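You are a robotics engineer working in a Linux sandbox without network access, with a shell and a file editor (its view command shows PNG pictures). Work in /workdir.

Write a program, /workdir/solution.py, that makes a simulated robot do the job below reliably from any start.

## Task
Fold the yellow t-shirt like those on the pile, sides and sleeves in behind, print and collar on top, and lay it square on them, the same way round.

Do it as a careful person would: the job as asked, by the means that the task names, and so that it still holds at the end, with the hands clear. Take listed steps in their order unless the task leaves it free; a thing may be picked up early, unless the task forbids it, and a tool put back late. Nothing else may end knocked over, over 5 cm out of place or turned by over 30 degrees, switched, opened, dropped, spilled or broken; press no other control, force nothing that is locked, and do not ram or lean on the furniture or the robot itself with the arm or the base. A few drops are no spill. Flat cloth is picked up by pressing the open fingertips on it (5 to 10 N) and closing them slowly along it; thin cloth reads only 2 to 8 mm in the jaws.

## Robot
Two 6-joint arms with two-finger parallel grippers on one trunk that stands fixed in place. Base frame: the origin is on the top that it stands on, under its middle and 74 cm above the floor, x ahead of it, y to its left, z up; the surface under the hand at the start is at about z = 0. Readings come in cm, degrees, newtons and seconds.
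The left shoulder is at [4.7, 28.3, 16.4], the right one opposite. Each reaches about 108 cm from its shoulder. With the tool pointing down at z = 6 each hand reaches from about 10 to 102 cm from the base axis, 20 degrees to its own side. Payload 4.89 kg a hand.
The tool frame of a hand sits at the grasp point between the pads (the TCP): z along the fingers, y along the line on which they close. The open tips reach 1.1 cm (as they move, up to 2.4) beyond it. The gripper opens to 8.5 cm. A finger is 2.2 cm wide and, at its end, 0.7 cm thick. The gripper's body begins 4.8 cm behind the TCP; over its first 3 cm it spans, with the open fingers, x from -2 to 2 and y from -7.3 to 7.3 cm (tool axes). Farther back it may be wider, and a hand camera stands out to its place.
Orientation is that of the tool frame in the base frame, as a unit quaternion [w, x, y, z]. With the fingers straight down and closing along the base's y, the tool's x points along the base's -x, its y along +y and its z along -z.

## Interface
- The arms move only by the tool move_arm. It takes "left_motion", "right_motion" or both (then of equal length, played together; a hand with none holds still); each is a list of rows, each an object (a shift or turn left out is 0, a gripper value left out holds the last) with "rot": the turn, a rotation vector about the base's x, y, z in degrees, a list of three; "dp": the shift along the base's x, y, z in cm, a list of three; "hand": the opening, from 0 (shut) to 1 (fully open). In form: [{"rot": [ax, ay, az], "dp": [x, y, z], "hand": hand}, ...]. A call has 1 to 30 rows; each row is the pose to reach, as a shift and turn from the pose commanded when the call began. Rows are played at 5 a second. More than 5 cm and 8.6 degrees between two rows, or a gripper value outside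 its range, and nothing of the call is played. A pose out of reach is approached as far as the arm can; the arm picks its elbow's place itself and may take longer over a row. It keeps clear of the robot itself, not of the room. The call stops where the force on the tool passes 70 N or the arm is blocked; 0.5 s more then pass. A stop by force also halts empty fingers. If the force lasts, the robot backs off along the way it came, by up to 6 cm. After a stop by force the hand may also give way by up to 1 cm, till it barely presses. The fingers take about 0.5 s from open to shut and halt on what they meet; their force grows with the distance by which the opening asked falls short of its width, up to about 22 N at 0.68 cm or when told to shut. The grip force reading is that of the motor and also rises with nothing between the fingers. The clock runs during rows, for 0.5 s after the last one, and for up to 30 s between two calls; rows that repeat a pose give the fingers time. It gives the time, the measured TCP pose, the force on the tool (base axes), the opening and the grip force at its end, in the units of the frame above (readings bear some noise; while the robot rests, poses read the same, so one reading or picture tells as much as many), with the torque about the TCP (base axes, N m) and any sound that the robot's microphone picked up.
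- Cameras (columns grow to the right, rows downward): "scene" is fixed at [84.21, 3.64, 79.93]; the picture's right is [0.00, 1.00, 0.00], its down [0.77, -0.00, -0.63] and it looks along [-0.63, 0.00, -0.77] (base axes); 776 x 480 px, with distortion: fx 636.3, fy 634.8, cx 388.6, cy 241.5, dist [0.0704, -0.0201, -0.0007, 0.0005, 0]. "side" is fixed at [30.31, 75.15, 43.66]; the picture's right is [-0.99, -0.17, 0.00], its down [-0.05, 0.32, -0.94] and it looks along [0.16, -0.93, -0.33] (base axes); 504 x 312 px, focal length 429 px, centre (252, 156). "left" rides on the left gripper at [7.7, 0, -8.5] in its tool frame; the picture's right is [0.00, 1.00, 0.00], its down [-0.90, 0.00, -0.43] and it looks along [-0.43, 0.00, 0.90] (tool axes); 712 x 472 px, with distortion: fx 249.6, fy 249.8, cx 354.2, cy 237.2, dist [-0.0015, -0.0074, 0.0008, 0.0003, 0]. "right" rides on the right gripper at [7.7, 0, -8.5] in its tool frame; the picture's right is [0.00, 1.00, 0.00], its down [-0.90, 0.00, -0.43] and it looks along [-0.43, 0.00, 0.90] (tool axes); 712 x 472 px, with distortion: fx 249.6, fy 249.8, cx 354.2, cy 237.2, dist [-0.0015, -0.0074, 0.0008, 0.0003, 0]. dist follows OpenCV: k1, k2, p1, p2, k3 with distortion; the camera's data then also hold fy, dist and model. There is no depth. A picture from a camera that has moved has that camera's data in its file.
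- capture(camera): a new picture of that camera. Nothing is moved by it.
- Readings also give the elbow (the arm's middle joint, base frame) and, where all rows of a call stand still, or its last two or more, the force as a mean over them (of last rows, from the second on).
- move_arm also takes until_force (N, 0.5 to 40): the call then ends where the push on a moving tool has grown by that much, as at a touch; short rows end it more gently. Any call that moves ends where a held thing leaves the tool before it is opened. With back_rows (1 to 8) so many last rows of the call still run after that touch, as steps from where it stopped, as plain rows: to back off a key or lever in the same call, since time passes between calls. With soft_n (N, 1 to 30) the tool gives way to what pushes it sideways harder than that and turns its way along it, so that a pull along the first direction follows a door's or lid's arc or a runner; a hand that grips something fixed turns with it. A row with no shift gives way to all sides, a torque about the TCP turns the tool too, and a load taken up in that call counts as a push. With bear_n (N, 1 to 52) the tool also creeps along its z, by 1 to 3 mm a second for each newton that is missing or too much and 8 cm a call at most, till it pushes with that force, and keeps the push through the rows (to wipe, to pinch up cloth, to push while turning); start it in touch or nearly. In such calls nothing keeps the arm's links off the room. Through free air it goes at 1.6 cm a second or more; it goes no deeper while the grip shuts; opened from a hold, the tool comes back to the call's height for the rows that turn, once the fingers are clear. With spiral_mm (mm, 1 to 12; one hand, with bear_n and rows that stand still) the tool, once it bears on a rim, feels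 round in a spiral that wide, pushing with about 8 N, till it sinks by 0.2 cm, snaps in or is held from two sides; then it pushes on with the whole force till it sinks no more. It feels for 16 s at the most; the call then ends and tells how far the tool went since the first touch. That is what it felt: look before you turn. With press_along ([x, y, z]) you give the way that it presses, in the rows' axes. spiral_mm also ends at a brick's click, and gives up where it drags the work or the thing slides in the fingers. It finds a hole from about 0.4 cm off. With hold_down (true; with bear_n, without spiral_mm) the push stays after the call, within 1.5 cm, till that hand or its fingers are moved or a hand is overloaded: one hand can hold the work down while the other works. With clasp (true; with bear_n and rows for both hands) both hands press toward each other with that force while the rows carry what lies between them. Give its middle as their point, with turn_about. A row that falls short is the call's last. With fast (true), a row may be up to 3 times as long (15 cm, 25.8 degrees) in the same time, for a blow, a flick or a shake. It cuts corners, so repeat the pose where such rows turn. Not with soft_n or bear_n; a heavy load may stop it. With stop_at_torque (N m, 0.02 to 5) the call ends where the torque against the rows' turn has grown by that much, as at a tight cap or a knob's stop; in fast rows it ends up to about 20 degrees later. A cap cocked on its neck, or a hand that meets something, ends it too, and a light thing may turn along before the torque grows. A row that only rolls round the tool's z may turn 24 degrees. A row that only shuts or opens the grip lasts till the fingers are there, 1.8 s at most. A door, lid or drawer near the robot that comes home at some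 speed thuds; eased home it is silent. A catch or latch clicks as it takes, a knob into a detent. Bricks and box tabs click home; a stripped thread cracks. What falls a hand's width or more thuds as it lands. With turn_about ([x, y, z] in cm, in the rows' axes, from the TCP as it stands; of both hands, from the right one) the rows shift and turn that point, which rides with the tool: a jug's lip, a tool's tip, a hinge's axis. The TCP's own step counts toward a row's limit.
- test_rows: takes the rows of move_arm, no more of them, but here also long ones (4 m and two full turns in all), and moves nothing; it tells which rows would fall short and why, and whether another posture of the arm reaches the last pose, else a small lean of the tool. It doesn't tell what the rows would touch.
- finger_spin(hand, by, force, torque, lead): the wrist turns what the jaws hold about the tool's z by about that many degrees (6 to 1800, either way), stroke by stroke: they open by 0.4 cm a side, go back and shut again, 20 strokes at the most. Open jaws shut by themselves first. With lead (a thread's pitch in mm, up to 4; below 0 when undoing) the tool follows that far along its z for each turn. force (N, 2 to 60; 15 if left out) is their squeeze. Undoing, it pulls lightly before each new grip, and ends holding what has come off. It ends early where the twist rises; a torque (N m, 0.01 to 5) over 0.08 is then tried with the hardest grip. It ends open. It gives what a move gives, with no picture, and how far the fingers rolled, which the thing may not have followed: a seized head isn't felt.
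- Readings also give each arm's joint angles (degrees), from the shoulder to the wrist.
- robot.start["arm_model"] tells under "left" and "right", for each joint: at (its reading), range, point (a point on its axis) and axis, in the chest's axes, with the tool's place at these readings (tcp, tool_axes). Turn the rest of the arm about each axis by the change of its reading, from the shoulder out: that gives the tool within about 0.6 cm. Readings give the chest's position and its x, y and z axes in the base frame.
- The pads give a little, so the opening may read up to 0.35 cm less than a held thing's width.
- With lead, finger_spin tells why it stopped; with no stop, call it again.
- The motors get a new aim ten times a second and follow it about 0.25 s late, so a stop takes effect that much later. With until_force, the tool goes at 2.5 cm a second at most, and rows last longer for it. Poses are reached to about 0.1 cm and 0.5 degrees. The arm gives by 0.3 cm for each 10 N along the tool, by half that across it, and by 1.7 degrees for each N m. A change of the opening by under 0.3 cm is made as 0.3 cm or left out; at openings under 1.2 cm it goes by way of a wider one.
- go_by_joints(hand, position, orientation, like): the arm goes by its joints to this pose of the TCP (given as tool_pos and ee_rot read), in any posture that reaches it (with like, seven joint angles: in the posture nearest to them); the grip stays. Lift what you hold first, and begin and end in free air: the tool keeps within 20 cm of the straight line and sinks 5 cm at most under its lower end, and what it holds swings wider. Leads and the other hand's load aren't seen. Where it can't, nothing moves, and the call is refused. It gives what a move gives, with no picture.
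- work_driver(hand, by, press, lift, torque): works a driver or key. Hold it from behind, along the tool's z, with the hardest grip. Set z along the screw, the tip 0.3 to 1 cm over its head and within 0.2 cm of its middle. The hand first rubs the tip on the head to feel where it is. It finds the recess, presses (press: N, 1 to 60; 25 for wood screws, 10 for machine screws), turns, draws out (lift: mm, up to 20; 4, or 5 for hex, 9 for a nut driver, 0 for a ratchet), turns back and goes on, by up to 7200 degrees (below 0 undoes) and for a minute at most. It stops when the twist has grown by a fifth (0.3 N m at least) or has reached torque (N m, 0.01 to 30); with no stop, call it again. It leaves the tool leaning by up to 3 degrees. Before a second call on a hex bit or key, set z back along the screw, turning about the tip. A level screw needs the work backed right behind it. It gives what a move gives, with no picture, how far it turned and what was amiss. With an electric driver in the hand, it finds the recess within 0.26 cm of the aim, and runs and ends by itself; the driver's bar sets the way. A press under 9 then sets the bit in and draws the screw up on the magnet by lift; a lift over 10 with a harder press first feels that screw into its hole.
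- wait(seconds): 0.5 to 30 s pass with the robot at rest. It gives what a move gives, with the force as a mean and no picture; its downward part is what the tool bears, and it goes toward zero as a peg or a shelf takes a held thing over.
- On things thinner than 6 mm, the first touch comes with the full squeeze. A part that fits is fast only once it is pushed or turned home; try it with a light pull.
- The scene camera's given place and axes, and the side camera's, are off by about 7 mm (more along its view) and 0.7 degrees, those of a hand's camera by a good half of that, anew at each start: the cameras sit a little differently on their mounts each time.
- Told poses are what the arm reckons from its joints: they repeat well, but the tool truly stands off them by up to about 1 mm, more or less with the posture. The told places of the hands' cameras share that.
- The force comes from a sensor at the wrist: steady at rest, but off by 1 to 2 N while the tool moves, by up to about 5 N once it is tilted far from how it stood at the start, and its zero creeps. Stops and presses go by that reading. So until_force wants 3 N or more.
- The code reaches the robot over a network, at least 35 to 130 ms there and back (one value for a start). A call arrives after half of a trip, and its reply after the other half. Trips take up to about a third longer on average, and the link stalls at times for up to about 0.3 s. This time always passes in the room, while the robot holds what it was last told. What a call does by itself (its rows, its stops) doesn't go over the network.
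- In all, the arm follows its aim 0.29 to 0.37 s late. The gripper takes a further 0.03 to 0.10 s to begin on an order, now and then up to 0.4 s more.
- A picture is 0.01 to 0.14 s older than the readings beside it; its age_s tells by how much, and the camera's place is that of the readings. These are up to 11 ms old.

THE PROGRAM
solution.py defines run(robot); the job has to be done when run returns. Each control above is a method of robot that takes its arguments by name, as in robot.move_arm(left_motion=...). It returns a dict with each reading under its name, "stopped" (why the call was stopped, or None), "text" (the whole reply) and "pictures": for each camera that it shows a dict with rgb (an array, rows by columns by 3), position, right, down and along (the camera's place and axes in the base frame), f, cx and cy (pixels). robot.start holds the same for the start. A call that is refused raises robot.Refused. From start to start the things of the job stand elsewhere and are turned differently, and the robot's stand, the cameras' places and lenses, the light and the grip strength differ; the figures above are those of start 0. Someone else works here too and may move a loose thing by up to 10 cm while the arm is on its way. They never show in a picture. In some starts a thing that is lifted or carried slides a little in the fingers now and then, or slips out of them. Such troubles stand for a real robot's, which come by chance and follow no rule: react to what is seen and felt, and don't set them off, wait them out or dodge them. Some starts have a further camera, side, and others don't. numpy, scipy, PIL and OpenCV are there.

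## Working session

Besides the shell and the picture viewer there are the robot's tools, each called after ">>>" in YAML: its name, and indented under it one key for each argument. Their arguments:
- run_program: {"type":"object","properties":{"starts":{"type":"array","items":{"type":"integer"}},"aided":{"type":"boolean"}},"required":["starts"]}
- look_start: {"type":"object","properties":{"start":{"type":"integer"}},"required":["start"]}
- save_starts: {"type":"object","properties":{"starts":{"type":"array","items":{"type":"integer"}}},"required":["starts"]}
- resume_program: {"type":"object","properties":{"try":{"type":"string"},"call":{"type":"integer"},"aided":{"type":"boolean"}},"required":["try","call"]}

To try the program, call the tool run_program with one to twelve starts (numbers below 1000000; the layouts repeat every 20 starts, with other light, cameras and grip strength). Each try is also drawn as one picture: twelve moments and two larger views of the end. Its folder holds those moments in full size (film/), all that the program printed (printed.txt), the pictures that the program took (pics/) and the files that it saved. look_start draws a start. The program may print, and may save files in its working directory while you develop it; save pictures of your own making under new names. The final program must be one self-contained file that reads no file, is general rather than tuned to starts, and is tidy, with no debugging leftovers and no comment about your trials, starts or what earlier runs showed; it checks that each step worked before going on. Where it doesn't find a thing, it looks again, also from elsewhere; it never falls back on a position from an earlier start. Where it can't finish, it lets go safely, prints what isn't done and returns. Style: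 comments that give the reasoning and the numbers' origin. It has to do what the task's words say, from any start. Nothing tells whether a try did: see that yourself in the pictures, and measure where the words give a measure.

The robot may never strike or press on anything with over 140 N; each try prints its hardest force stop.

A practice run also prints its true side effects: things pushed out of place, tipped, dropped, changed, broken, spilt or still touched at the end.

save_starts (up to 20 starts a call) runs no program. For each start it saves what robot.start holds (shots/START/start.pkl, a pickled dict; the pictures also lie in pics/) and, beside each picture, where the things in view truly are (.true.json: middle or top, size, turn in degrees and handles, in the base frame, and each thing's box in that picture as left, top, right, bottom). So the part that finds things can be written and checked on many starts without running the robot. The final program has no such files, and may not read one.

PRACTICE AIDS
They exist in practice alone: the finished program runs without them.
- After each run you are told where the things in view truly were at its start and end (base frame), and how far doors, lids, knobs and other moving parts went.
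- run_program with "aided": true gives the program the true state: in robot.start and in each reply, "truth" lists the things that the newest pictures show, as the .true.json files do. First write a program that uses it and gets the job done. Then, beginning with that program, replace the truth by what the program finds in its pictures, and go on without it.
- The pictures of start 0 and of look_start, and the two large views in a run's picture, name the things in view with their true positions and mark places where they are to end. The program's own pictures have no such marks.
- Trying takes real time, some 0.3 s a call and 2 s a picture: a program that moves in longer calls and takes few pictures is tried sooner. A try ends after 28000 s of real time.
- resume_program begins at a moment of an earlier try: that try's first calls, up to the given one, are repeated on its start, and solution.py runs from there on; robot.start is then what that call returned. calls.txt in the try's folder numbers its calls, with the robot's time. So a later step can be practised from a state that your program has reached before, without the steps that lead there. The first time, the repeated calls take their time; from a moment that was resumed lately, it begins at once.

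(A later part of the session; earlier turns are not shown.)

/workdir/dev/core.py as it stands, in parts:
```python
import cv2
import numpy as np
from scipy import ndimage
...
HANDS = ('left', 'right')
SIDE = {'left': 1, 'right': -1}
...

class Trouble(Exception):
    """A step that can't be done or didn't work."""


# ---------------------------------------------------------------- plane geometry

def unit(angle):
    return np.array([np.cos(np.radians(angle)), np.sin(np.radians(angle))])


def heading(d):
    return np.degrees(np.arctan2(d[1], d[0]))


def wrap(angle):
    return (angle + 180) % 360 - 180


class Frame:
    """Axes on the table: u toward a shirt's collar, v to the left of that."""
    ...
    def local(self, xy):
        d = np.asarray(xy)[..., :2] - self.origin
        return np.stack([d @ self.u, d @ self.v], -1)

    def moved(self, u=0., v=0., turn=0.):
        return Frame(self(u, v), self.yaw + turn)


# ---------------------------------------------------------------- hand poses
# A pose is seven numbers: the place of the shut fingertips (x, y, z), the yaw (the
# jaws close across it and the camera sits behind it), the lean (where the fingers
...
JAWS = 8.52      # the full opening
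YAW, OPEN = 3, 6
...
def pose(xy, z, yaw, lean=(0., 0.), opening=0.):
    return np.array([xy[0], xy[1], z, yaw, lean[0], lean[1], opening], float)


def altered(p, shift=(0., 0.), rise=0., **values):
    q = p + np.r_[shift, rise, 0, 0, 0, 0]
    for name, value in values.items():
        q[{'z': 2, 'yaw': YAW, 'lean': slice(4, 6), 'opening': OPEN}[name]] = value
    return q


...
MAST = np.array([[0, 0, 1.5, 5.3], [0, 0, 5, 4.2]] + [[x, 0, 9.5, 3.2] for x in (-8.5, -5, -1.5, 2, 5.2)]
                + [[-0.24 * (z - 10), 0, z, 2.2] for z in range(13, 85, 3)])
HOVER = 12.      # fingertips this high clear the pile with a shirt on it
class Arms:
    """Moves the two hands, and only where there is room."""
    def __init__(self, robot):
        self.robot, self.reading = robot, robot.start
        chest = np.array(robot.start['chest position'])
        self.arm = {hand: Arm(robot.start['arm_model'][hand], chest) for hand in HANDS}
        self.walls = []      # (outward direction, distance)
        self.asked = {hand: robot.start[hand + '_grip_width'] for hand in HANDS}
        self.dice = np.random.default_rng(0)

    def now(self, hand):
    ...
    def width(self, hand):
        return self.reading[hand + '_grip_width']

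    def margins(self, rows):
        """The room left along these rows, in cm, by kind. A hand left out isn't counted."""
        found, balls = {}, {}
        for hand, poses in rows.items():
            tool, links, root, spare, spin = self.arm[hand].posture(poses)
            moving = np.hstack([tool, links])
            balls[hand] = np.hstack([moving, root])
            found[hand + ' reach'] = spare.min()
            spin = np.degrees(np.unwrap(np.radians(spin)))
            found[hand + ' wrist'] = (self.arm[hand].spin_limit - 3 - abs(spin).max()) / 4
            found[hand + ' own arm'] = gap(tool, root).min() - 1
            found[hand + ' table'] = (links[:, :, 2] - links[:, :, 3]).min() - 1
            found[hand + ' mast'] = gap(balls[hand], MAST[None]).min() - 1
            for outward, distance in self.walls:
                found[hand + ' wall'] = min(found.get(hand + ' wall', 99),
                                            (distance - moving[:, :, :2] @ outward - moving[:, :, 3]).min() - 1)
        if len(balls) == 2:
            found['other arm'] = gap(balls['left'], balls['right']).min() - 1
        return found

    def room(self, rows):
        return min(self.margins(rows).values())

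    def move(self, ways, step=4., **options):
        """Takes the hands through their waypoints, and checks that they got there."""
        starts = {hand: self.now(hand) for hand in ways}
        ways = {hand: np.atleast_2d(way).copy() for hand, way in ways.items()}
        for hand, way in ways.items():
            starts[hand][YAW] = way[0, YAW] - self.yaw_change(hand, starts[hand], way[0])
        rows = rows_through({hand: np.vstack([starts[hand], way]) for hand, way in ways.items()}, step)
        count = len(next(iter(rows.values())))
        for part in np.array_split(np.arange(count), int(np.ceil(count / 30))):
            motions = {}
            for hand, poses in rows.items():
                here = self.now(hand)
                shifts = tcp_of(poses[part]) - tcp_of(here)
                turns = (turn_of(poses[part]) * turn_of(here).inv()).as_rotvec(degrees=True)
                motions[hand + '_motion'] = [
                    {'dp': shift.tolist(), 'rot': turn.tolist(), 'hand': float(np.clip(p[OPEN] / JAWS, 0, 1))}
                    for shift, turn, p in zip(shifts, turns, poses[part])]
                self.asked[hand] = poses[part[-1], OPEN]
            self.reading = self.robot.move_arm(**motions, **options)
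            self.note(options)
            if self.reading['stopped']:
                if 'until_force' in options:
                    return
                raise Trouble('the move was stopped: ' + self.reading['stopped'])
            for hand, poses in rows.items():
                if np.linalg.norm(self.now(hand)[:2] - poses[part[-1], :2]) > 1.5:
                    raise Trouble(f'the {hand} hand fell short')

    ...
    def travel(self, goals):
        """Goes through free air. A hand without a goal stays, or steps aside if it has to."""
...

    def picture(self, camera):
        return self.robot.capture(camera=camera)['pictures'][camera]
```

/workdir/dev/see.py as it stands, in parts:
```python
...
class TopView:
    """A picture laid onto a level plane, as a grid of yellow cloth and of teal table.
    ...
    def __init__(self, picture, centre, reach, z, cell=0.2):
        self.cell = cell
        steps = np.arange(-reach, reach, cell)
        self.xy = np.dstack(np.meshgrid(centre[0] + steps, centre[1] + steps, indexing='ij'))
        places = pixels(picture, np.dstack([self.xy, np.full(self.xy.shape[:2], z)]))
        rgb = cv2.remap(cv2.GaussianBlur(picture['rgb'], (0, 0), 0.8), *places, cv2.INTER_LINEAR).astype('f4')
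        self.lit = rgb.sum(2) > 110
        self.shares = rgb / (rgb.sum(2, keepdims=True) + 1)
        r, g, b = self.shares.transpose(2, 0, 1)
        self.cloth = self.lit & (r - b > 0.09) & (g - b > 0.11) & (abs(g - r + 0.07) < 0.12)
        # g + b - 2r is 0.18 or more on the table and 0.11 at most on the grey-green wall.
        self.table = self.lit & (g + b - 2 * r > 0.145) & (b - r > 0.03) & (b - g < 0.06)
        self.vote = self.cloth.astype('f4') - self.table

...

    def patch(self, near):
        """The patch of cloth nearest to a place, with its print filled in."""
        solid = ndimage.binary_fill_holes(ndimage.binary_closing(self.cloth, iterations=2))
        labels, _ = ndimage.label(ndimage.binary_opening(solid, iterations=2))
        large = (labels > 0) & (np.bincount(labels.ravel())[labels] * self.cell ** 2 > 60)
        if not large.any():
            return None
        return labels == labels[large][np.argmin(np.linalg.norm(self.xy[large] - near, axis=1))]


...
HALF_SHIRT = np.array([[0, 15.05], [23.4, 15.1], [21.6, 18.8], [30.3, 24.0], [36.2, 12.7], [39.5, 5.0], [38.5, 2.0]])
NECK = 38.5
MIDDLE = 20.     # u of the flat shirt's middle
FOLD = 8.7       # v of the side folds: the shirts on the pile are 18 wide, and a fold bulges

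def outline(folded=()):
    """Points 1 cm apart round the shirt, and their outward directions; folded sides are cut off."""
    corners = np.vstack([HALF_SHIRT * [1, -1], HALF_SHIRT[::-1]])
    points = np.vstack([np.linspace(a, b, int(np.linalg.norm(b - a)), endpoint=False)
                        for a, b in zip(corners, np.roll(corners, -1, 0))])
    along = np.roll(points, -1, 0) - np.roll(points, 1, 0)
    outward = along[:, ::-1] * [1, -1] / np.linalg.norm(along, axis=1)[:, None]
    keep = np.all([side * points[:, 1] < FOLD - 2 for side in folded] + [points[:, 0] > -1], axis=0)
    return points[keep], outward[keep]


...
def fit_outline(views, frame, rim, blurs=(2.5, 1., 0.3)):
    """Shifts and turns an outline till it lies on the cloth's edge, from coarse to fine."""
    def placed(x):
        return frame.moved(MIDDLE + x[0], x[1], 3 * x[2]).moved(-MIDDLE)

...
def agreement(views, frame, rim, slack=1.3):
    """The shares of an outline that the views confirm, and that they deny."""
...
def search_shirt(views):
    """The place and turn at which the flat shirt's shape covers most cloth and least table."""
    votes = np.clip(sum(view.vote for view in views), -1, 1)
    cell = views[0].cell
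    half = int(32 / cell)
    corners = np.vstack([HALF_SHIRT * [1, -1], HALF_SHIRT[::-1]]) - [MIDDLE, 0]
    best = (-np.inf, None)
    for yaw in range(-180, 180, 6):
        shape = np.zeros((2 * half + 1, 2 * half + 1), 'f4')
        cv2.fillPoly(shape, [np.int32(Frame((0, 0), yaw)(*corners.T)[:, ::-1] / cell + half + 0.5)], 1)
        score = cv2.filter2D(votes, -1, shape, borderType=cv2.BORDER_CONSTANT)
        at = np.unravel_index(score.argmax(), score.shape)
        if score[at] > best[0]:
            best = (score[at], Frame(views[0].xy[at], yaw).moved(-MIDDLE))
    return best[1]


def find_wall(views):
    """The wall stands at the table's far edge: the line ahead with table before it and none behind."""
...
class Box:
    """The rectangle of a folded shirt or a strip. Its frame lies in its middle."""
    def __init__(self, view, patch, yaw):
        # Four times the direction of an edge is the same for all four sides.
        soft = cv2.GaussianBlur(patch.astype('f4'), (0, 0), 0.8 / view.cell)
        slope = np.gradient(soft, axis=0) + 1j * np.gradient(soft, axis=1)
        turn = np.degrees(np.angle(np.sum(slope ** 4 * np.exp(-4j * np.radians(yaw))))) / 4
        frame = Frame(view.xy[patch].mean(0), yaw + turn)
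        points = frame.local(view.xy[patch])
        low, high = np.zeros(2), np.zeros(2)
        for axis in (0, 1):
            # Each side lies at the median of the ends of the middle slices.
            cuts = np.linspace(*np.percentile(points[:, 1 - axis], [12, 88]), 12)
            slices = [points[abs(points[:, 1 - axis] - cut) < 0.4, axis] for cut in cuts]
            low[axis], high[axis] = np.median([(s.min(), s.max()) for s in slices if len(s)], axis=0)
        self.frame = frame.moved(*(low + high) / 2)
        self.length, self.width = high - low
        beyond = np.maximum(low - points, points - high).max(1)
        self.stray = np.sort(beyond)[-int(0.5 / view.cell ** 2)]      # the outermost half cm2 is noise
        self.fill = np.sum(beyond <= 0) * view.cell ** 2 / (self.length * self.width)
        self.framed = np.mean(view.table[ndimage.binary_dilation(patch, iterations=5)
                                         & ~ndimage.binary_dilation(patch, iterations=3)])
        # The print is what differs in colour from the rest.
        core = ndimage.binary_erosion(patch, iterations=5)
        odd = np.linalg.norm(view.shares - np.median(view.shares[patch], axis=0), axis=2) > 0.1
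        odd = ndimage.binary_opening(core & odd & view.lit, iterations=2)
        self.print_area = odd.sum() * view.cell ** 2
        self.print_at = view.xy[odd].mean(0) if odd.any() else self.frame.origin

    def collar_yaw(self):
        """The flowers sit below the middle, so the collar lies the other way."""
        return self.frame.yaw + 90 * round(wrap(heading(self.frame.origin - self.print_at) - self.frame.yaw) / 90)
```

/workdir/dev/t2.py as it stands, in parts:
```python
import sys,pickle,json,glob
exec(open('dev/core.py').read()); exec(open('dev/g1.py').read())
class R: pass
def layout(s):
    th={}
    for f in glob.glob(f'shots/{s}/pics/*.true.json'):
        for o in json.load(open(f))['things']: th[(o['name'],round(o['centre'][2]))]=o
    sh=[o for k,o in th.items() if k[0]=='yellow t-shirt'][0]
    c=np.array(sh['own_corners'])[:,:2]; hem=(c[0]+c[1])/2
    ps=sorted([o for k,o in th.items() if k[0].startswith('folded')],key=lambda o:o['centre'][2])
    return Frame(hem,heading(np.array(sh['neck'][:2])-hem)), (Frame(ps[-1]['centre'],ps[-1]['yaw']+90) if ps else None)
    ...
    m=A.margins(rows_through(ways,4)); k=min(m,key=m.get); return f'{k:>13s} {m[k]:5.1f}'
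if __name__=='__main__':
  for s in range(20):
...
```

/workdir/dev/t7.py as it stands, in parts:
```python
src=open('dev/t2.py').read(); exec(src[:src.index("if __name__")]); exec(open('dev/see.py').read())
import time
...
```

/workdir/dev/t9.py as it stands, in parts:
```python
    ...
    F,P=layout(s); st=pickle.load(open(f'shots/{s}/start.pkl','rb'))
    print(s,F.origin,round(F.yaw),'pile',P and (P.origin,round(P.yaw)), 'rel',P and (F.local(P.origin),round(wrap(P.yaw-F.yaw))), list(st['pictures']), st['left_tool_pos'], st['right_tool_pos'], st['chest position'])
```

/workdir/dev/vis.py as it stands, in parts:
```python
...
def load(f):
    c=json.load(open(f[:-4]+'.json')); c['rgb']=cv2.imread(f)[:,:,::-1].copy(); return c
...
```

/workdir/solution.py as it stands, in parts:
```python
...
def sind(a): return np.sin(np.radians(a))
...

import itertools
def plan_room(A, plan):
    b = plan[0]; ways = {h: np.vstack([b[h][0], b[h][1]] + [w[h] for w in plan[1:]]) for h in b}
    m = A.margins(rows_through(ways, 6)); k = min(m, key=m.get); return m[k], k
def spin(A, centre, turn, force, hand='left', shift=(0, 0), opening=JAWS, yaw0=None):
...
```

View /workdir/pics/m.png

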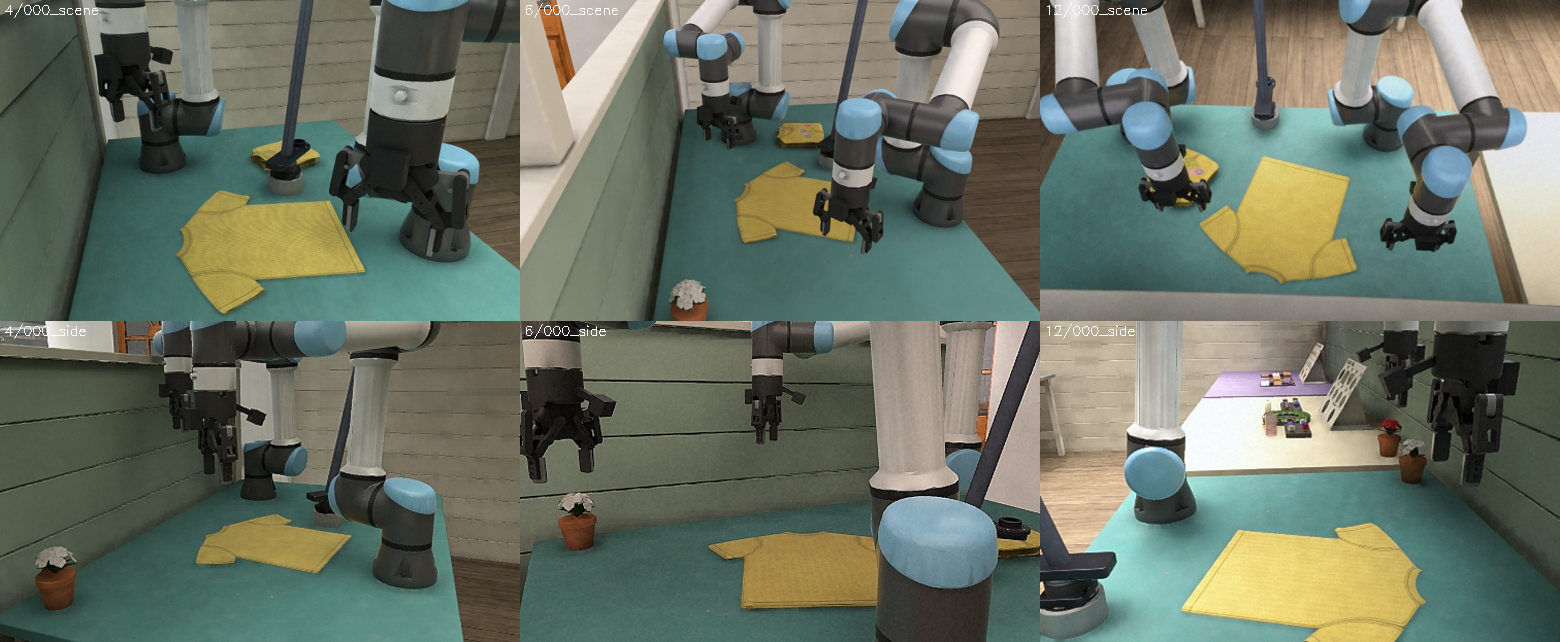

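```bash
cd /workdir; python3 - <<'E'
s=open('dev/core.py').read()
s=s.replace('''class Trouble(Exception):
    """A step that can't be done or didn't work."""
''','''class Trouble(Exception):
    """A step that can't be done or didn't work."""


class Slip(Trouble):
    """The cloth has left the fingers."""
''')
s=s.replace('''def unit(angle):
    return np.array([np.cos(np.radians(angle)), np.sin(np.radians(angle))])
''','''def sind(angle):
    return np.sin(np.radians(angle))


def cosd(angle):
    return np.cos(np.radians(angle))


def unit(angle):
    return np.array([cosd(angle), sind(angle)])
''')
s=s.replace('''        return Frame(self(u, v), self.yaw + turn)
''','''        return Frame(self(u, v), self.yaw + turn)

    def toward(self, other, share):
        return Frame(self.origin + share * (other.origin - self.origin), self.yaw + share * wrap(other.yaw - self.yaw))
''')
s=s.replace('''        self.walls = []      # (outward direction, distance)
''','''        self.wall = None     # its outward direction and its distance
        self.pile = None
''')
s=s.replace('''            for outward, distance in self.walls:
                found[hand + ' wall'] = min(found.get(hand + ' wall', 99),
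                                            (distance - moving[:, :, :2] @ outward - moving[:, :, 3]).min() - 1)
''','''            if self.wall:
                found[hand + ' wall'] = (self.wall[1] - moving[..., :2] @ self.wall[0] - moving[..., 3]).min() - 1
            if self.pile:
                found[hand + ' pile'] = (self.pile.distance(moving[..., :3]) - moving[..., 3]).min()
''')
s=s.replace('''            if self.reading['stopped']:
                if 'until_force' in options:
                    return
                raise Trouble('the move was stopped: ' + self.reading['stopped'])
''','''            stopped = self.reading['stopped']
            if stopped:
                raise (Slip if 'held thing' in stopped else Trouble)('the move was stopped: ' + stopped)
''')
s=s.replace('''    def room(self, rows):
        return min(self.margins(rows).values())
''','''    def room(self, rows):
        return min(self.margins({hand: np.atleast_2d(poses) for hand, poses in rows.items()}).values())
''')
open('dev/core.py','w').write(s)

s=open('dev/see.py').read()
s=s.replace('''        self.cell = cell
        steps''','''        self.cell, self.z, self.eye = cell, z, np.array(picture['position'])
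        steps''')
s=s.replace('''    def patch(self, near):
        """The patch of cloth nearest to a place, with its print filled in."""
        solid = ndimage.binary_fill_holes(ndimage.binary_closing(self.cloth, iterations=2))
        labels, _ = ndimage.label(ndimage.binary_opening(solid, iterations=2))
        large = (labels > 0) & (np.bincount(labels.ravel())[labels] * self.cell ** 2 > 60)
        if not large.any():
            return None
        return labels == labels[large][np.argmin(np.linalg.norm(self.xy[large] - near, axis=1))]
''','''    def erase(self, corners, z, margin):
        """Leaves out the cloth of another thing, given by its corners at its own height."""
        seen = self.eye[:2] + (corners - self.eye[:2]) * (self.eye[2] - self.z) / (self.eye[2] - z)
        shape = np.zeros(self.cloth.shape, 'u1')
        cv2.fillPoly(shape, [np.int32((seen - self.xy[0, 0])[:, ::-1] / self.cell + 0.5)], 1)
        self.cloth &= ndimage.distance_transform_edt(shape == 0) * self.cell > margin

    def patches(self):
        """The patches of cloth of a hand's size or more, with their prints filled in."""
        solid = ndimage.binary_fill_holes(ndimage.binary_closing(self.cloth, iterations=2))
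        labels, count = ndimage.label(ndimage.binary_opening(solid, iterations=2))
        areas = np.bincount(labels.ravel()) * self.cell ** 2
        return [labels == k for k in range(1, count + 1) if areas[k] > 60]

    def on_table(self, patch):
        """The share of a patch's rim that is seen to border on the table."""
        return np.mean(self.table[ndimage.binary_dilation(patch, iterations=5)
                                  & ~ndimage.binary_dilation(patch, iterations=3)])
''')
s=s.replace('''        self.framed = np.mean(view.table[ndimage.binary_dilation(patch, iterations=5)
                                         & ~ndimage.binary_dilation(patch, iterations=3)])
''','''        self.framed, self.top = view.on_table(patch), view.z
''')
s=s.replace('''    def collar_yaw(self):
        """The flowers sit below the middle, so the collar lies the other way."""
        return self.frame.yaw + 90 * round(wrap(heading(self.frame.origin - self.print_at) - self.frame.yaw) / 90)
''','''    def collar_yaw(self):
        """The flowers sit below the middle, so the collar lies the other way."""
        return self.frame.yaw + 90 * round(wrap(heading(self.frame.origin - self.print_at) - self.frame.yaw) / 90)

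    def corners(self):
        return self.frame(np.array([1, 1, -1, -1]) * self.length / 2, np.array([1, -1, -1, 1]) * self.width / 2)

    def distance(self, points):
        """How far points in space are from the box."""
        beyond = np.concatenate([abs(self.frame.local(points)) - [self.length / 2, self.width / 2],
                                 points[..., 2:] - self.top], -1)
        return np.linalg.norm(np.maximum(beyond, 0), axis=-1)
''')
s=s.replace('''NECK = 38.5
MIDDLE = 20.     # u of the flat shirt's middle
''','''MIDDLE = 20.     # u of the flat shirt's middle, where its frame lies
SHIRT = np.vstack([HALF_SHIRT * [1, -1], HALF_SHIRT[::-1]]) - [MIDDLE, 0]
''')
s=s.replace('''    corners = np.vstack([HALF_SHIRT * [1, -1], HALF_SHIRT[::-1]])
    points = np.vstack([np.linspace(a, b, int(np.linalg.norm(b - a)), endpoint=False)
                        for a, b in zip(corners, np.roll(corners, -1, 0))])''','''    points = np.vstack([np.linspace(a, b, int(np.linalg.norm(b - a)), endpoint=False)
                        for a, b in zip(SHIRT, np.roll(SHIRT, -1, 0))])''')
s=s.replace('''    keep = np.all([side * points[:, 1] < FOLD - 2 for side in folded] + [points[:, 0] > -1], axis=0)
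''','''    keep = np.all(np.outer(points[:, 1], folded) < FOLD - 2, axis=1)
''')
s=s.replace("frame.moved(MIDDLE + x[0], x[1], 3 * x[2]).moved(-MIDDLE)","frame.moved(x[0], x[1], 3 * x[2])")
s=s.replace('''    corners = np.vstack([HALF_SHIRT * [1, -1], HALF_SHIRT[::-1]]) - [MIDDLE, 0]
''','').replace("(*corners.T)[:, ::-1] / cell + half","(*SHIRT.T)[:, ::-1] / cell + half").replace("Frame(views[0].xy[at], yaw).moved(-MIDDLE))","Frame(views[0].xy[at], yaw))")
open('dev/see.py','w').write(s)
E
cat > dev/job.py <<'E'


# ---------------------------------------------------------------- plans for the hands
# A plan is a pinch for each hand and the legs of the way that follows it.

def bite(edge, inward, yaw, inset, tilt=0.):
    """The open and the shut pose of a pinch at an edge.

    The inner finger stays where it lands, and the outer one scoops the edge up to it from
    0.8 cm outside. Open tips fall short of shut ones, by 1.3 cm at the full opening.
    """
    opening = min(8.4, (inset + 0.8) / cosd(tilt))
    short = 1.3 * (opening / JAWS) ** 3
    wide = pose(edge + inward * (opening / 2 * cosd(tilt) - 0.8 + short * sind(tilt)),
                (opening / 2 + 0.7) * sind(tilt) - short * cosd(tilt), yaw, inward * tilt, opening)
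    shut = pose(edge + inward * ((opening - 0.25) * cosd(tilt) - 0.8), 0.95 * sind(tilt), yaw, inward * tilt)
    return wide, shut


def side_plan(shirt, side):
    """One hand takes the sleeve's end and the other the hem's corner over the fold line."""
    near, far = HANDS if side > 0 else HANDS[::-1]
    slant = 31       # of the sleeve
    bites = {near: bite(shirt(27.8 - MIDDLE, side * 22.5), -unit(shirt.yaw + side * (90 + slant)),
                        shirt.yaw + side * slant, 2.9),
             far: bite(shirt(2.5 - MIDDLE, side * 15.05), -side * shirt.v, shirt.yaw, 2.7)}
    way = {}
    for hand, loop, arch in ((near, 1.8, 0.5), (far, 1.0, 0.9)):
        u, v = shirt.local(bites[hand][1]) * [1, side]
        radius = v - FOLD - loop / 2
        way[hand] = []
        for t in np.linspace(0, 1, 15)[1:]:
            yaw = shirt.yaw + (hand == near) * side * slant * (1 - 2 * t)
            lean = t * (40 * side * unit(yaw + 90) - (hand == near) * APART * shirt.u)
            way[hand].append(pose(shirt(u, side * (v - radius * (1 - cosd(180 * t)))),
                                  0.2 + arch * (radius + 1) * sind(180 * t) + 1.3 * t, yaw, lean))
    return bites, [way]


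APART = 15
HU = 32.5


def half_plan(hem):
    """Both hands take the hem up to the shoulders."""
    bites = {hand: bite(hem(0, SIDE[hand] * 6.5), hem.u, hem.yaw - SIDE[hand] * 90, 3.) for hand in HANDS}
    way = {}
    for hand, (_, shut) in bites.items():
        u, v = hem.local(shut)
        radius = (HU - u) / 2
        way[hand] = [pose(hem(u + radius * (1 - cosd(180 * t)), v), 0.2 + 0.8 * radius * sind(180 * t) + 2 * t,
                          shut[YAW], -30 * t * hem.u) for t in np.linspace(0, 1, 23)[1:]]
    return bites, [way]


FLIP = dict(ev=7., eins=5.8, etilt=25, over=2., ltilt=40, lz=1.2, ahead=0.)


def flip_plan(bundle, length):
    """Lifts the bundle by its open end till it hangs, and lays it down the other way."""
    V = FLIP
    goal = bundle.moved(turn=180).moved(V['ahead'] - length / 2)
    bites = {hand: bite(bundle(length / 2 + 0.6, -SIDE[hand] * V['ev']), goal.u, goal.yaw - SIDE[hand] * 90, V['eins'], V['etilt'])
             for hand in HANDS}
    hang = length + 0.6 - 0.75 * V['eins']
    lift, across, lay = {}, {}, {}
    for hand, (_, shut) in bites.items():
        lift[hand] = [pose(shut[:2] + 0.6 * hang * (1 - cosd(a)) * goal.u, shut[2] + (hang + 3 - shut[2]) * sind(a),
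                           shut[YAW], shut[4:6] * (1 - a / 90)) for a in np.linspace(0, 90, 11)[1:]]
        lay[hand] = [pose(goal((hang + V['over']) * sind(a) - V['over'], SIDE[hand] * V['ev']), V['lz'] + (hang - 0.5 - V['lz']) * cosd(a),
                          shut[YAW], -V['ltilt'] * a / 90 * goal.u) for a in np.linspace(0, 90, 17)]
        across[hand] = [altered(lay[hand][0], z=hang + 3)]
    return bites, [lift, across, lay]


CARRY = dict(um=1.2, cins=4., ctilt=35, lean=40, ch=7., spread=0., spread2=0.9, lz=1.2)


def carry_plan(bundle, width, pile, leans, twist):
    """Both hands take the bundle by its sides, and carry it level onto the pile."""
    V = CARRY
    bites = {hand: bite(bundle(V['um'], SIDE[hand] * width / 2), -SIDE[hand] * bundle.v, bundle.yaw + twist[hand], V['cins'], V['ctilt'])
             for hand in HANDS}
    lift, across, lay = {}, {}, {}
    for hand, (_, shut) in bites.items():
        u, v = bundle.local(shut)

        def held(share, z, spread=0.):
            frame = bundle.toward(pile.frame, share)
            return pose(frame(u, v + SIDE[hand] * spread), z, frame.yaw + twist[hand], -SIDE[hand] * leans[hand] * frame.v)

        lift[hand] = [held(0, pile.top + V['ch'], V['spread'])]
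        across[hand] = [held(share, pile.top + V['ch'], V['spread']) for share in np.linspace(0, 1, 9)[1:]]
        lay[hand] = [held(1, pile.top + V['lz'], V['spread2'])]
    return bites, [lift, across, lay]


def withdrawal(p, opening, back):
    """Opens a leaning hand about its lower finger, and draws that out from under the cloth."""
    tilt = np.linalg.norm(p[4:6])
    out = -p[4:6] / max(tilt, 1e-6)
    opened = altered(p, rise=0.45 * opening * sind(tilt), opening=opening)
    clear = altered(opened, out * back * sind(tilt + 20), back * cosd(tilt + 20))
    above = altered(clear, out, z=max(HOVER, clear[2] + 5), lean=0.3 * p[4:6])
    return [p + (opened - p) / 3, p + (opened - p) * 2 / 3, opened, opened, (opened + clear) / 2, clear, above]


def drag_ways(shirt, goal):
    """Two open hands press on opposite corners of the body, which keeps all of it flat."""
    frames = [shirt.toward(goal, share) for share in np.linspace(0, 1, 9)]
    return {hand: np.array([pose(f(*spot), 0, f.yaw - 45, opening=JAWS) for f in frames])
            for hand, spot in (('left', (9, 10)), ('right', (-11, -9)))}


# ---------------------------------------------------------------- the job

EMPTY = 0.1      # jaws that read less hold nothing
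ENOUGH = 2.5     # cm of room beyond which more is no better
DOWNWARD = [0, 0, -1]


class Job:
    def __init__(self, robot):
        self.robot, self.arms = robot, Arms(robot)
        self.camera_error = np.zeros(3)      # of the right camera's place, in its own axes

    # ---- room

    def plan_room(self, plan):
        bites, legs = plan
        ways = {hand: np.vstack([bites[hand]] + [leg[hand] for leg in legs]) for hand in bites}
        return self.arms.room({hand: np.vstack([way[:1], way[:0:-3], withdrawal(way[-1], 3, 4.5)[-2:]])
                               for hand, way in ways.items()})

    def floor_room(self, xy):
        """The least distance from these places on the table to what stands on it."""
        feet = [(MAST[0, :2], MAST[0, 3])] + [(arm.base[:2], 7.5) for arm in self.arms.arm.values()]
        return min([np.linalg.norm(xy - centre, axis=1).min() - radius for centre, radius in feet]
                   + [self.arms.wall[1] - (xy @ self.arms.wall[0]).max(),
                      self.arms.pile.distance(np.c_[xy, 0 * xy[:, 0]]).min()])

    @staticmethod
    def roomiest(options, room, what):
        """The first of the options with enough room, or else the one with the most."""
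        best = (-1., None)
        for option in options:
            left = room(option, best[0])
            if left > best[0]:
                best = (left, option)
            if left >= ENOUGH:
                break
        if best[1] is None:
            raise Trouble('no room to ' + what)
        print('   room to', what, round(best[0], 1))
        return best[1]

    def with_left_aside(self, poses):
        """The most room that the right hand can have for these poses, and the left's place for it."""
        places = [pose(xy, 22, 0, opening=3) for xy in ((28, 36), (22, 50), (40, 42))]
        return max(((min(ENOUGH, self.arms.room({'right': poses, 'left': np.tile(p, (len(poses), 1))})), p) for p in places),
                   key=lambda found: found[0])

    # ---- looking

    def picture(self):
        self.arms.rest()
        picture = dict(self.arms.picture('right'))
        axes = np.array([picture[name] for name in ('right', 'down', 'along')])
        picture['position'] = picture['position'] - self.camera_error @ axes
        return picture

    def look_down(self, centre, yaw, height=36.):
        """A picture from over a place, or from as near to that as there is room."""
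        def view_pose(turn, back):
            way = unit(yaw + turn)
            lean = np.degrees(np.arctan2(back, height)) - 8
            return pose(centre + (7.7 * cosd(lean) + 10.9 * sind(lean) - back) * way,
                        height - 10.9 * cosd(lean) + 7.7 * sind(lean), yaw + turn, lean * way, JAWS)

        poses = [view_pose(turn, back) for back in (0, 10, 20, 30) for turn in (0, 30, -30, 60, -60, 90, -90, 135, -135, 180)]
        p = self.roomiest(poses, lambda p, _: self.with_left_aside(p[None])[0] + 1, 'look')
        self.arms.travel({'right': p, 'left': self.with_left_aside(p[None])[1]})
        return self.picture()

    def look_outs(self):
        """The pictures at hand first, and then pictures from over the table, place by place."""
        yield [self.arms.picture(camera) for camera in ('scene', 'left', 'right')]
        for centre in ((32, -36), (35, 0), (30, 30), (-5, -15), (5, -60)):
            try:
                yield [self.look_down(np.array(centre), 0, 46.), self.arms.picture('scene')]
            except Trouble:
                continue

    def find_shirt(self):
        for pictures in self.look_outs():
            views = [TopView(picture, (30, 0), 80, 0.3, 0.8) for picture in pictures]
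            shirt = fit_outline(views, search_shirt(views), outline(), (2.5, 1.))
            confirmed, denied = agreement(views, shirt, outline(), 2.)
            print('   rough', shirt.origin, shirt.yaw, confirmed, denied)
            if confirmed > 0.35 and denied < 0.15:
                return shirt
        raise Trouble('no flat shirt in sight')

    def see_shirt(self, shirt, folded=(), turn=0):
        """Where the shirt lies that is expected here, with these sides folded."""
        rim = outline(folded)
        for again in (0, 40):
            view = TopView(self.look_down(shirt.origin, shirt.yaw + turn + again, 46.), shirt.origin, 42, 0.3, 0.25)
            shirt = fit_outline([view], shirt, rim, (5., 2.5, 1., 0.3))
            confirmed, denied = agreement([view], shirt, rim)
            self.tell('shirt', shirt, confirmed, denied)
            if confirmed > 0.6 and denied < 0.15:
                return shirt, view
        raise Trouble("the shirt doesn't lie flat")

    def calibrate(self, shirt):
        """Seen from opposite sides, a thing seems off by the camera's error, opposite ways."""
        first, _ = self.see_shirt(shirt, turn=-90)
        axes = np.array([self.picture()[name] for name in ('right', 'down', 'along')])
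        second, _ = self.see_shirt(first, turn=90)
        error = (first.origin - second.origin) / 2
        print('   camera error', error)
        if np.linalg.norm(error) < 1.5:
            self.camera_error = axes @ np.r_[error, 0]
        return first.toward(second, 0.5)

    def see_box(self, frame, top, others=(), height=36.):
        """The folded cloth that lies nearest to where it is expected."""
        for again in (0, 40, -40):
            view = TopView(self.look_down(frame.origin, wrap(2 * frame.yaw) / 2 + again, height), frame.origin, 32, top)
            for corners, z in others:
                view.erase(corners, z, 1.)
            patches = view.patches()
            if patches:
                box = Box(view, min(patches, key=lambda p: np.linalg.norm(view.xy[p].mean(0) - frame.origin)), frame.yaw)
                self.tell('box', box.frame, box.length, box.width, box.stray, box.fill, box.framed, box.print_area, box.frame.local(box.print_at))
                box.eye = view.eye
                if box.framed > 0.7 and np.linalg.norm(box.frame.origin - frame.origin) < 5:
                    return box
                frame = box.frame
        raise Trouble("the folded cloth isn't in plain sight")

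    def see_pile(self, frame, top, others):
        pile = self.see_box(frame, top, others)
        if pile.print_area < 4 or not 14 < min(pile.length, pile.width) < max(pile.length, pile.width) < 26:
            raise Trouble("what lies there isn't a pile of folded shirts")
        turn = pile.collar_yaw() - pile.frame.yaw
        if round(turn / 90) % 2:
            pile.length, pile.width = pile.width, pile.length
        pile.frame = Frame(pile.frame.origin, wrap(pile.collar_yaw()))
        return pile

    def find_pile(self, shirt):
        others = [(shirt(*SHIRT.T), 0.3)]
        for pictures in self.look_outs():
            places = []
            for picture in pictures:
                view = TopView(picture, (20, -10), 70, 4., 0.5)
                view.erase(*others[0], 3.)
                places += [(patch.sum(), view.xy[patch].mean(0)) for patch in view.patches() if view.on_table(patch) > 0.3]
            print('   places', places)
            for _, place in sorted(places, key=lambda found: -found[0])[:2]:
                try:
                    return self.see_pile(Frame(place, 0), 4.1, others)
                except Trouble as trouble:
                    print(trouble)
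        raise Trouble('no pile in sight')

    def see_bundle(self, frame, top=1.5, height=36.):
        return self.see_box(frame, top, [(self.arms.pile.corners(), self.arms.pile.top)], height)

    def tell(self, *values):
        pass

    # ---- touching

    def go(self, ways, **options):
        """A move with nothing to keep hold of: cloth that parts from the fingers is no reason to end it."""
        for _ in range(4):
            try:
                return self.arms.move(ways, **options)
            except Slip:
                ways = self.rest_of(ways)
        raise Trouble('the hands are caught in the cloth')

    def nearest(self, ways):
        return int(np.argmin(sum(np.linalg.norm((np.atleast_2d(way) - self.arms.now(hand))[:, :3], axis=1)
                                 for hand, way in ways.items())))

    def rest_of(self, ways):
        return {hand: np.atleast_2d(way)[self.nearest(ways):] for hand, way in ways.items()}

    def slide(self, ways, z, force):
        """Open fingertips press on the cloth, and take it along over the smooth table."""
        arms = self.arms
        arms.move({hand: altered(way[0], z=z) for hand, way in ways.items()}, step=1.5)
        arms.move({hand: [altered(way[0], z=z - 0.4)] * 6 for hand, way in ways.items()}, bear_n=force, press_along=DOWNWARD)
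        for part in np.array_split(np.arange(1, len(ways['right'])), 2):
            self.go({hand: [altered(p, z=arms.now(hand)[2]) for p in way[part]] for hand, way in ways.items()},
                    step=2., bear_n=force, press_along=DOWNWARD)
        self.go({hand: altered(arms.now(hand), z=HOVER) for hand in ways})

    def pinch(self, bites):
        arms = self.arms
        arms.travel({hand: altered(wide, rise=5) for hand, (wide, _) in bites.items()})
        arms.move({hand: altered(wide, rise=0.7) for hand, (wide, _) in bites.items()}, step=2.5)
        arms.move({hand: [altered(wide, rise=0.2)] * 4 for hand, (wide, _) in bites.items()}, bear_n=7, press_along=DOWNWARD)
        shares = np.minimum(np.arange(1, 11) / 8, 1)[:, None]
        self.go({hand: altered(wide, z=arms.now(hand)[2]) + shares * (shut - wide) for hand, (wide, shut) in bites.items()},
                bear_n=7, press_along=DOWNWARD)

    def let_go(self, opening=3., back=4.5):
        self.go({hand: withdrawal(self.arms.now(hand), opening, back) for hand in HANDS}, step=2.5)

    def holds(self, least):
        return min(self.arms.width(hand) for hand in HANDS) >= least

    def handle(self, plan, least=EMPTY, step=4., opening=2.8, back=4.):
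        """Plays a plan. Tells whether both hands had the cloth from its start to its end."""
        bites, legs = plan
        self.pinch(bites)
        if not self.holds(least):
            print('   POOR PINCH')
            if not self.holds(EMPTY):
                self.let_go()
                return False
        kept = True
        for leg in legs:
            try:
                self.arms.move(leg, step=step)
            except Slip:
                print('   SLIP')
                kept = False
                self.go(self.rest_of(leg), step=step)
            self.peek()
        self.let_go(opening, back)
        return kept

    def peek(self):
        pass

    # ---- the steps

    def make_room(self, shirt):
        """Slides the flat shirt to the nearest place where the arms have room to fold it."""
        rim = outline()[0][::3]
        start_room = self.floor_room(shirt(*rim.T))

        def room(goal, least):
            left = self.floor_room(goal(*rim.T)) - 1
            checks = [lambda side=side: self.plan_room(side_plan(goal, side)) for side in (1, -1)]
            checks.append(lambda: self.plan_room(half_plan(goal.moved(-MIDDLE))))
            if goal is not shirt:
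                checks.append(lambda: self.arms.room(drag_ways(shirt, goal)) + 1.5)
                checks.append(lambda: ENOUGH + min(self.floor_room(shirt.toward(goal, t)(*rim.T)) for t in (0.25, 0.5, 0.75))
                              - min(start_room - 0.5, 1.5))
            for check in checks:
                if left > least:
                    left = min(left, check())
            return left + 1. * (goal is shirt)

        shifts = sorted(itertools.product(range(-24, 25, 3), range(-24, 25, 3), range(-48, 49, 8)),
                        key=lambda s: np.linalg.norm([s[0], s[1], s[2] / 3]))
        goals = [shirt] + [Frame(shirt.origin + s[:2], shirt.yaw + s[2]) for s in shifts[1:]]
        goal = self.roomiest(goals, room, 'fold')
        print('   goal', goal.origin, goal.yaw)
        if goal is not shirt:
            ways = drag_ways(shirt, goal)
            self.arms.travel({hand: altered(way[0], z=3) for hand, way in ways.items()})
            self.slide(ways, -0.5, 6)
        return self.see_shirt(goal)[0]

    def fold_sides(self, shirt):
        self.handle(side_plan(shirt, 1))
        shirt, _ = self.see_shirt(shirt, [1])
        self.handle(side_plan(shirt, -1))
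        return self.see_bundle(shirt, 0.7, 46.)

    def fold_in_half(self, strip):
        self.handle(half_plan(strip.frame.moved(-strip.length / 2)))
        return self.see_bundle(strip.frame.moved(strip.length / 4))

    def carry_plans(self, frame, width, pile):
        for twist in (0, 180):
            for left, right in ((40, 40), (30, 40), (40, 30), (30, 30), (20, 30), (30, 20)):
                yield carry_plan(frame, width, pile, {'left': left, 'right': right}, {'left': twist, 'right': 0})

    def turn_round(self, bundle):
        """Spins the bundle so that its open end faces the robot, at a place fit for the last steps."""
        pile, frame = self.arms.pile, bundle.frame
        ring = 15 * unit(np.arange(0, 360, 30)).T

        def spin(goal, way_round):
            turn = (way_round * (goal.yaw + 180 - frame.yaw)) % 360 * way_round
            yaw = heading(frame.origin - self.arms.arm['right'].base[:2]) - turn / 2
            return np.linspace(pose(frame.origin, 0, yaw, opening=JAWS), pose(goal.origin, 0, yaw + turn, opening=JAWS), 9)

        def room(goal, least):
            checks = [lambda: min(self.floor_room(frame.toward(goal, t).origin + ring) for t in (0.5, 1)) + 2,
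                      lambda: self.plan_room(flip_plan(goal.moved(turn=180), bundle.length)),
                      lambda: self.plan_room(tuple([p[0], p[1][:1]] for p in [next(self.carry_plans(goal, bundle.width, pile))])[0]),
                      lambda: max(self.with_left_aside(spin(goal, way_round))[0] for way_round in (1, -1))]
            left = np.inf
            for check in checks:
                if left > least:
                    left = min(left, check())
            return left

        goals = sorted((Frame((x, y), yaw) for x in range(24, 58, 3) for y in range(-18, 31, 3) for yaw in range(-60, 41, 10)),
                       key=lambda g: np.hypot(np.linalg.norm(g.origin - frame.origin), wrap(g.yaw - pile.frame.yaw) / 4))
        goal = self.roomiest(goals, room, 'turn the shirt over')
        print('   goal', goal.origin, goal.yaw)
        way = self.roomiest(sorted((spin(goal, way_round) for way_round in (1, -1)), key=lambda w: abs(w[-1, YAW] - w[0, YAW])),
                            lambda w, _: self.with_left_aside(w)[0], 'spin the shirt')
        self.arms.travel({'right': altered(way[0], z=4.5), 'left': self.with_left_aside(way)[1]})
        self.slide({'right': way}, 0.2, 8)
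        return self.see_bundle(goal.moved(turn=180))

    def turn_over(self, bundle):
        plan = flip_plan(bundle.frame, bundle.length)
        print('   flip room', self.plan_room(plan))
        self.handle(plan, 0.55, 3., 3., 4.5)
        return bundle.frame.moved(-FLIP['ahead'], turn=180)

    def lay_on_pile(self, frame):
        pile = self.arms.pile = self.see_pile(self.arms.pile.frame, self.arms.pile.top, [])
        bundle = self.see_bundle(frame, 2.)
        self.arms.pile = None
        plan = self.roomiest(self.carry_plans(bundle.frame, bundle.width, pile), lambda p, _: self.plan_room(p) + 1.5, 'carry the shirt')
        self.arms.pile = pile
        self.handle(plan, 0.55, 2.5)
        return self.see_box(pile.frame, pile.top + 2)

    def do(self):
        start = self.robot.start['pictures']
        self.arms.wall = find_wall([TopView(start[hand], (30, 0), 80, 0., 0.8) for hand in HANDS])
        print('   wall', self.arms.wall)
        shirt = self.find_shirt()
        self.arms.pile = self.find_pile(shirt)
        self.tell('pile', self.arms.pile.frame)
        shirt = self.make_room(self.calibrate(shirt))
        bundle = self.fold_in_half(self.fold_sides(shirt))
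        self.lay_on_pile(self.turn_over(self.turn_round(bundle)))
E
python3 - <<'E'
s=open('/workdir/dev/core.py').read()
s=s.replace("import cv2\n","import itertools\n\nimport cv2\n",1)
s=s.replace('''    def picture(self, camera):''','''    def rest(self):
        """The arm follows its aim late, and a picture is older than the readings beside it."""
        self.reading = self.robot.wait(seconds=0.5)

    def picture(self, camera):''')
open('/workdir/dev/core.py','w').write(s)
E
cat > dev/dv.py <<'E'


# ---------------------------------------------------------------- DEV
import builtins, time, traceback, sys
np.set_printoptions(precision=2, suppress=True, linewidth=200, legacy='1.25')
_log = open('log.txt', 'w')
def print(*a): builtins.print(*[round(float(x), 2) if isinstance(x, (float, np.floating)) else x for x in a], file=_log, flush=True)
def _note(s, options):
    l = s.reading
    print(f"[{l['time_s']:.1f}] {sys._getframe(2).f_code.co_name}", *([l['stopped'][:90]] if l.get('stopped') else []), *[f"| {h[0]} {s.now(h)[:4].round(1)} F{np.array(l[h+'_ft_force'])} w{l[h+'_grip_width']}" for h in HANDS])
Arms.note = _note
_pic = Arms.picture
def _picture(s, camera):
    r = s.robot.capture(camera=camera)
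    if r.get('truth'): s.truth = r['truth']
    return r['pictures'][camera]
Arms.picture = _picture
def _tell(s, tag, F, *values):
    print('   SEE', tag, F.origin, F.yaw, *values)
    for o in getattr(s.arms, 'truth', []):
        f = lambda c: np.r_[F.local(c), c[2]].round(1)
        if np.linalg.norm(F.local(o['centre'])) > 15: continue
        if o['name'] == 'yellow t-shirt': print('      true own', *[f(c) for c in o['own_corners']], 'neck', f(o['neck']), 'c', f(o['centre']), 'top', o['top_z'])
        elif 'shirt' in o['name']: print('      true pile', f(o['centre']), wrap(o['yaw'] + 90 - F.yaw))
Job.tell = _tell
def _peek(s):
    if sys._getframe(2).f_code.co_name in ('turn_over', 'lay_on_pile'): s.arms.picture('right')
Job.peek = _peek
def run(robot):
    t0 = time.time()
    try:
        job = Job(robot); globals().get('setup', lambda j: 0)(job); job.do()
        P = job.arms.pile.frame
        job.arms.travel({'right': pose(P(0, 19), 7, P.yaw - 90, -P.v * 30, JAWS), 'left': pose((28, 45), 22, 0)}); job.arms.picture('right')
    except Exception: print(traceback.format_exc()[-900:])
    print('real', time.time() - t0, 'cpu', time.process_time())
E
cat > dev/mk.sh <<'E'
cd /workdir; cat dev/core.py dev/see.py dev/job.py dev/dv.py $@ > solution.py; python3 -c "import ast;ast.parse(open('solution.py').read())"
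E
sh dev/mk.sh; python3 -m pyflakes solution.py 2>&1 | head
```

```text
python3.13: No module named pyflakes
```

```bash
cd /workdir; cat > dev/fake.py <<'E'
import sys,pickle,json,glob,time,traceback
for f in ('core','see','job'): exec(open(f'dev/{f}.py').read())
np.set_printoptions(precision=1,suppress=True,linewidth=200,legacy='1.25')
PILES={4:Frame((-16,-7.4),-20),6:Frame((-10,-20),-60),14:Frame((30,-48),10)}
try: exec(open('dev/piles.py').read())
except FileNotFoundError: pass
def layout(s):
    th={}
    for f in glob.glob(f'shots/{s}/pics/*.true.json'):
        for o in json.load(open(f))['things']: th[(o['name'],round(o['centre'][2]))]=o
    sh=[o for k,o in th.items() if k[0]=='yellow t-shirt'][0]
    c=np.array(sh['own_corners'])[:,:2]; hem=(c[0]+c[1])/2
    ps=sorted([o for k,o in th.items() if k[0].startswith('folded')],key=lambda o:o['centre'][2])
    return Frame(hem,heading(np.array(sh['neck'][:2])-hem)).moved(MIDDLE), (Frame(ps[-1]['centre'],ps[-1]['yaw']+90) if ps else PILES[s])
class Fake:
    def __init__(s,n): s.start=pickle.load(open(f'shots/{n}/start.pkl','rb')); s.r=dict(s.start,stopped=None); s.rows=0
    def move_arm(s,**k):
        s.r=dict(s.r)
        for h in HANDS:
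            m=k.get(h+'_motion')
            if m:
                assert len(m)<=30
                dp=np.array([[0,0,0]]+[r['dp'] for r in m]); R=Rotation.from_rotvec([[0,0,0]]+[r['rot'] for r in m],degrees=True)
                assert np.linalg.norm(np.diff(dp,axis=0),axis=1).max()<5 and np.degrees((R[1:]*R[:-1].inv()).magnitude()).max()<8.6
                w,x,y,z=s.r[h+'_ee_rot']; q=(R[-1]*Rotation.from_quat([x,y,z,w])).as_quat()
                s.r[h+'_ee_rot']=list(q[[3,0,1,2]]); s.r[h+'_tool_pos']=list(s.r[h+'_tool_pos']+dp[-1]); s.r[h+'_grip_width']=max(0.7,m[-1]['hand']*JAWS); n=len(m)
        s.rows+=n+3; return s.r
    def wait(s,seconds): return s.r
    def capture(s,camera): return s.start
def box(f,l,w,top):
    b=Box.__new__(Box); b.frame,b.length,b.width,b.top=f,l,w,top; b.print_area=20; b.print_at=f(-3,0); b.stray=0; b.fill=1; b.framed=1; return b
class FJ(Job):
    def find_shirt(s): return s.F
    def find_pile(s,shirt): s.look_down(s.P.origin,wrap(2*s.P.yaw)/2); return box(s.P,19.9,18,4.1)
    def see_shirt(s,shirt,folded=(),turn=0): s.look_down(shirt.origin,shirt.yaw+turn,46.); return shirt,None
    def see_box(s,frame,top,others=(),height=36.): s.look_down(frame.origin,wrap(2*frame.yaw)/2,height); return box(frame,39 if height>40 else 19,18,top)
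if __name__=='__main__':
  import builtins
  for n in map(int,sys.argv[1:]):
    out=[]
    def print(*a):
        if 'look' not in a or a[-1]<2: out.append(' '.join(str(round(x,1) if isinstance(x,float) else x) for x in a).strip().replace('room to ',''))
    t=time.time(); r=Fake(n); j=FJ(r); j.F,j.P=layout(n)
    try: j.do()
    except Trouble as e: out.append('TROUBLE '+str(e))
    builtins.print(n,j.F.origin,round(j.F.yaw),'|',' | '.join(out[2:]),'| rows',r.rows,'cpu',round(time.time()-t))
E
(python3 dev/fake.py 0 1 2 3 4 5 6 7 8 9 > /tmp/a.txt 2>&1 &  python3 dev/fake.py 10 11 12 13 14 15 16 17 18 19 > /tmp/b.txt 2>&1; wait); cat /tmp/a.txt /tmp/b.txt
```

```text
Traceback (most recent call last):
  File "/workdir/dev/fake.py", line 44, in <module>
    try: j.do()
         ~~~~^^
  File "<string>", line 441, in do
  File "<string>", line 222, in calibrate
  File "/workdir/dev/fake.py", line 42, in print
    if 'look' not in a or a[-1]<2: out.append(' '.join(str(round(x,1) if isinstance(x,float) else x) for x in a).strip().replace('room to ',''))
       ^^^^^^^^^^^^^^^
ValueError: The truth value of an array with more than one element is ambiguous. Use a.any() or a.all()
Traceback (most recent call last):
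  File "/workdir/dev/fake.py", line 44, in <module>
    try: j.do()
         ~~~~^^
  File "<string>", line 441, in do
  File "<string>", line 222, in calibrate
  File "/workdir/dev/fake.py", line 42, in print
    if 'look' not in a or a[-1]<2: out.append(' '.join(str(round(x,1) if isinstance(x,float) else x) for x in a).strip().replace('room to ',''))
       ^^^^^^^^^^^^^^^
ValueError: The truth value of an array with more than one element is ambiguous. Use a.any() or a.all()
```

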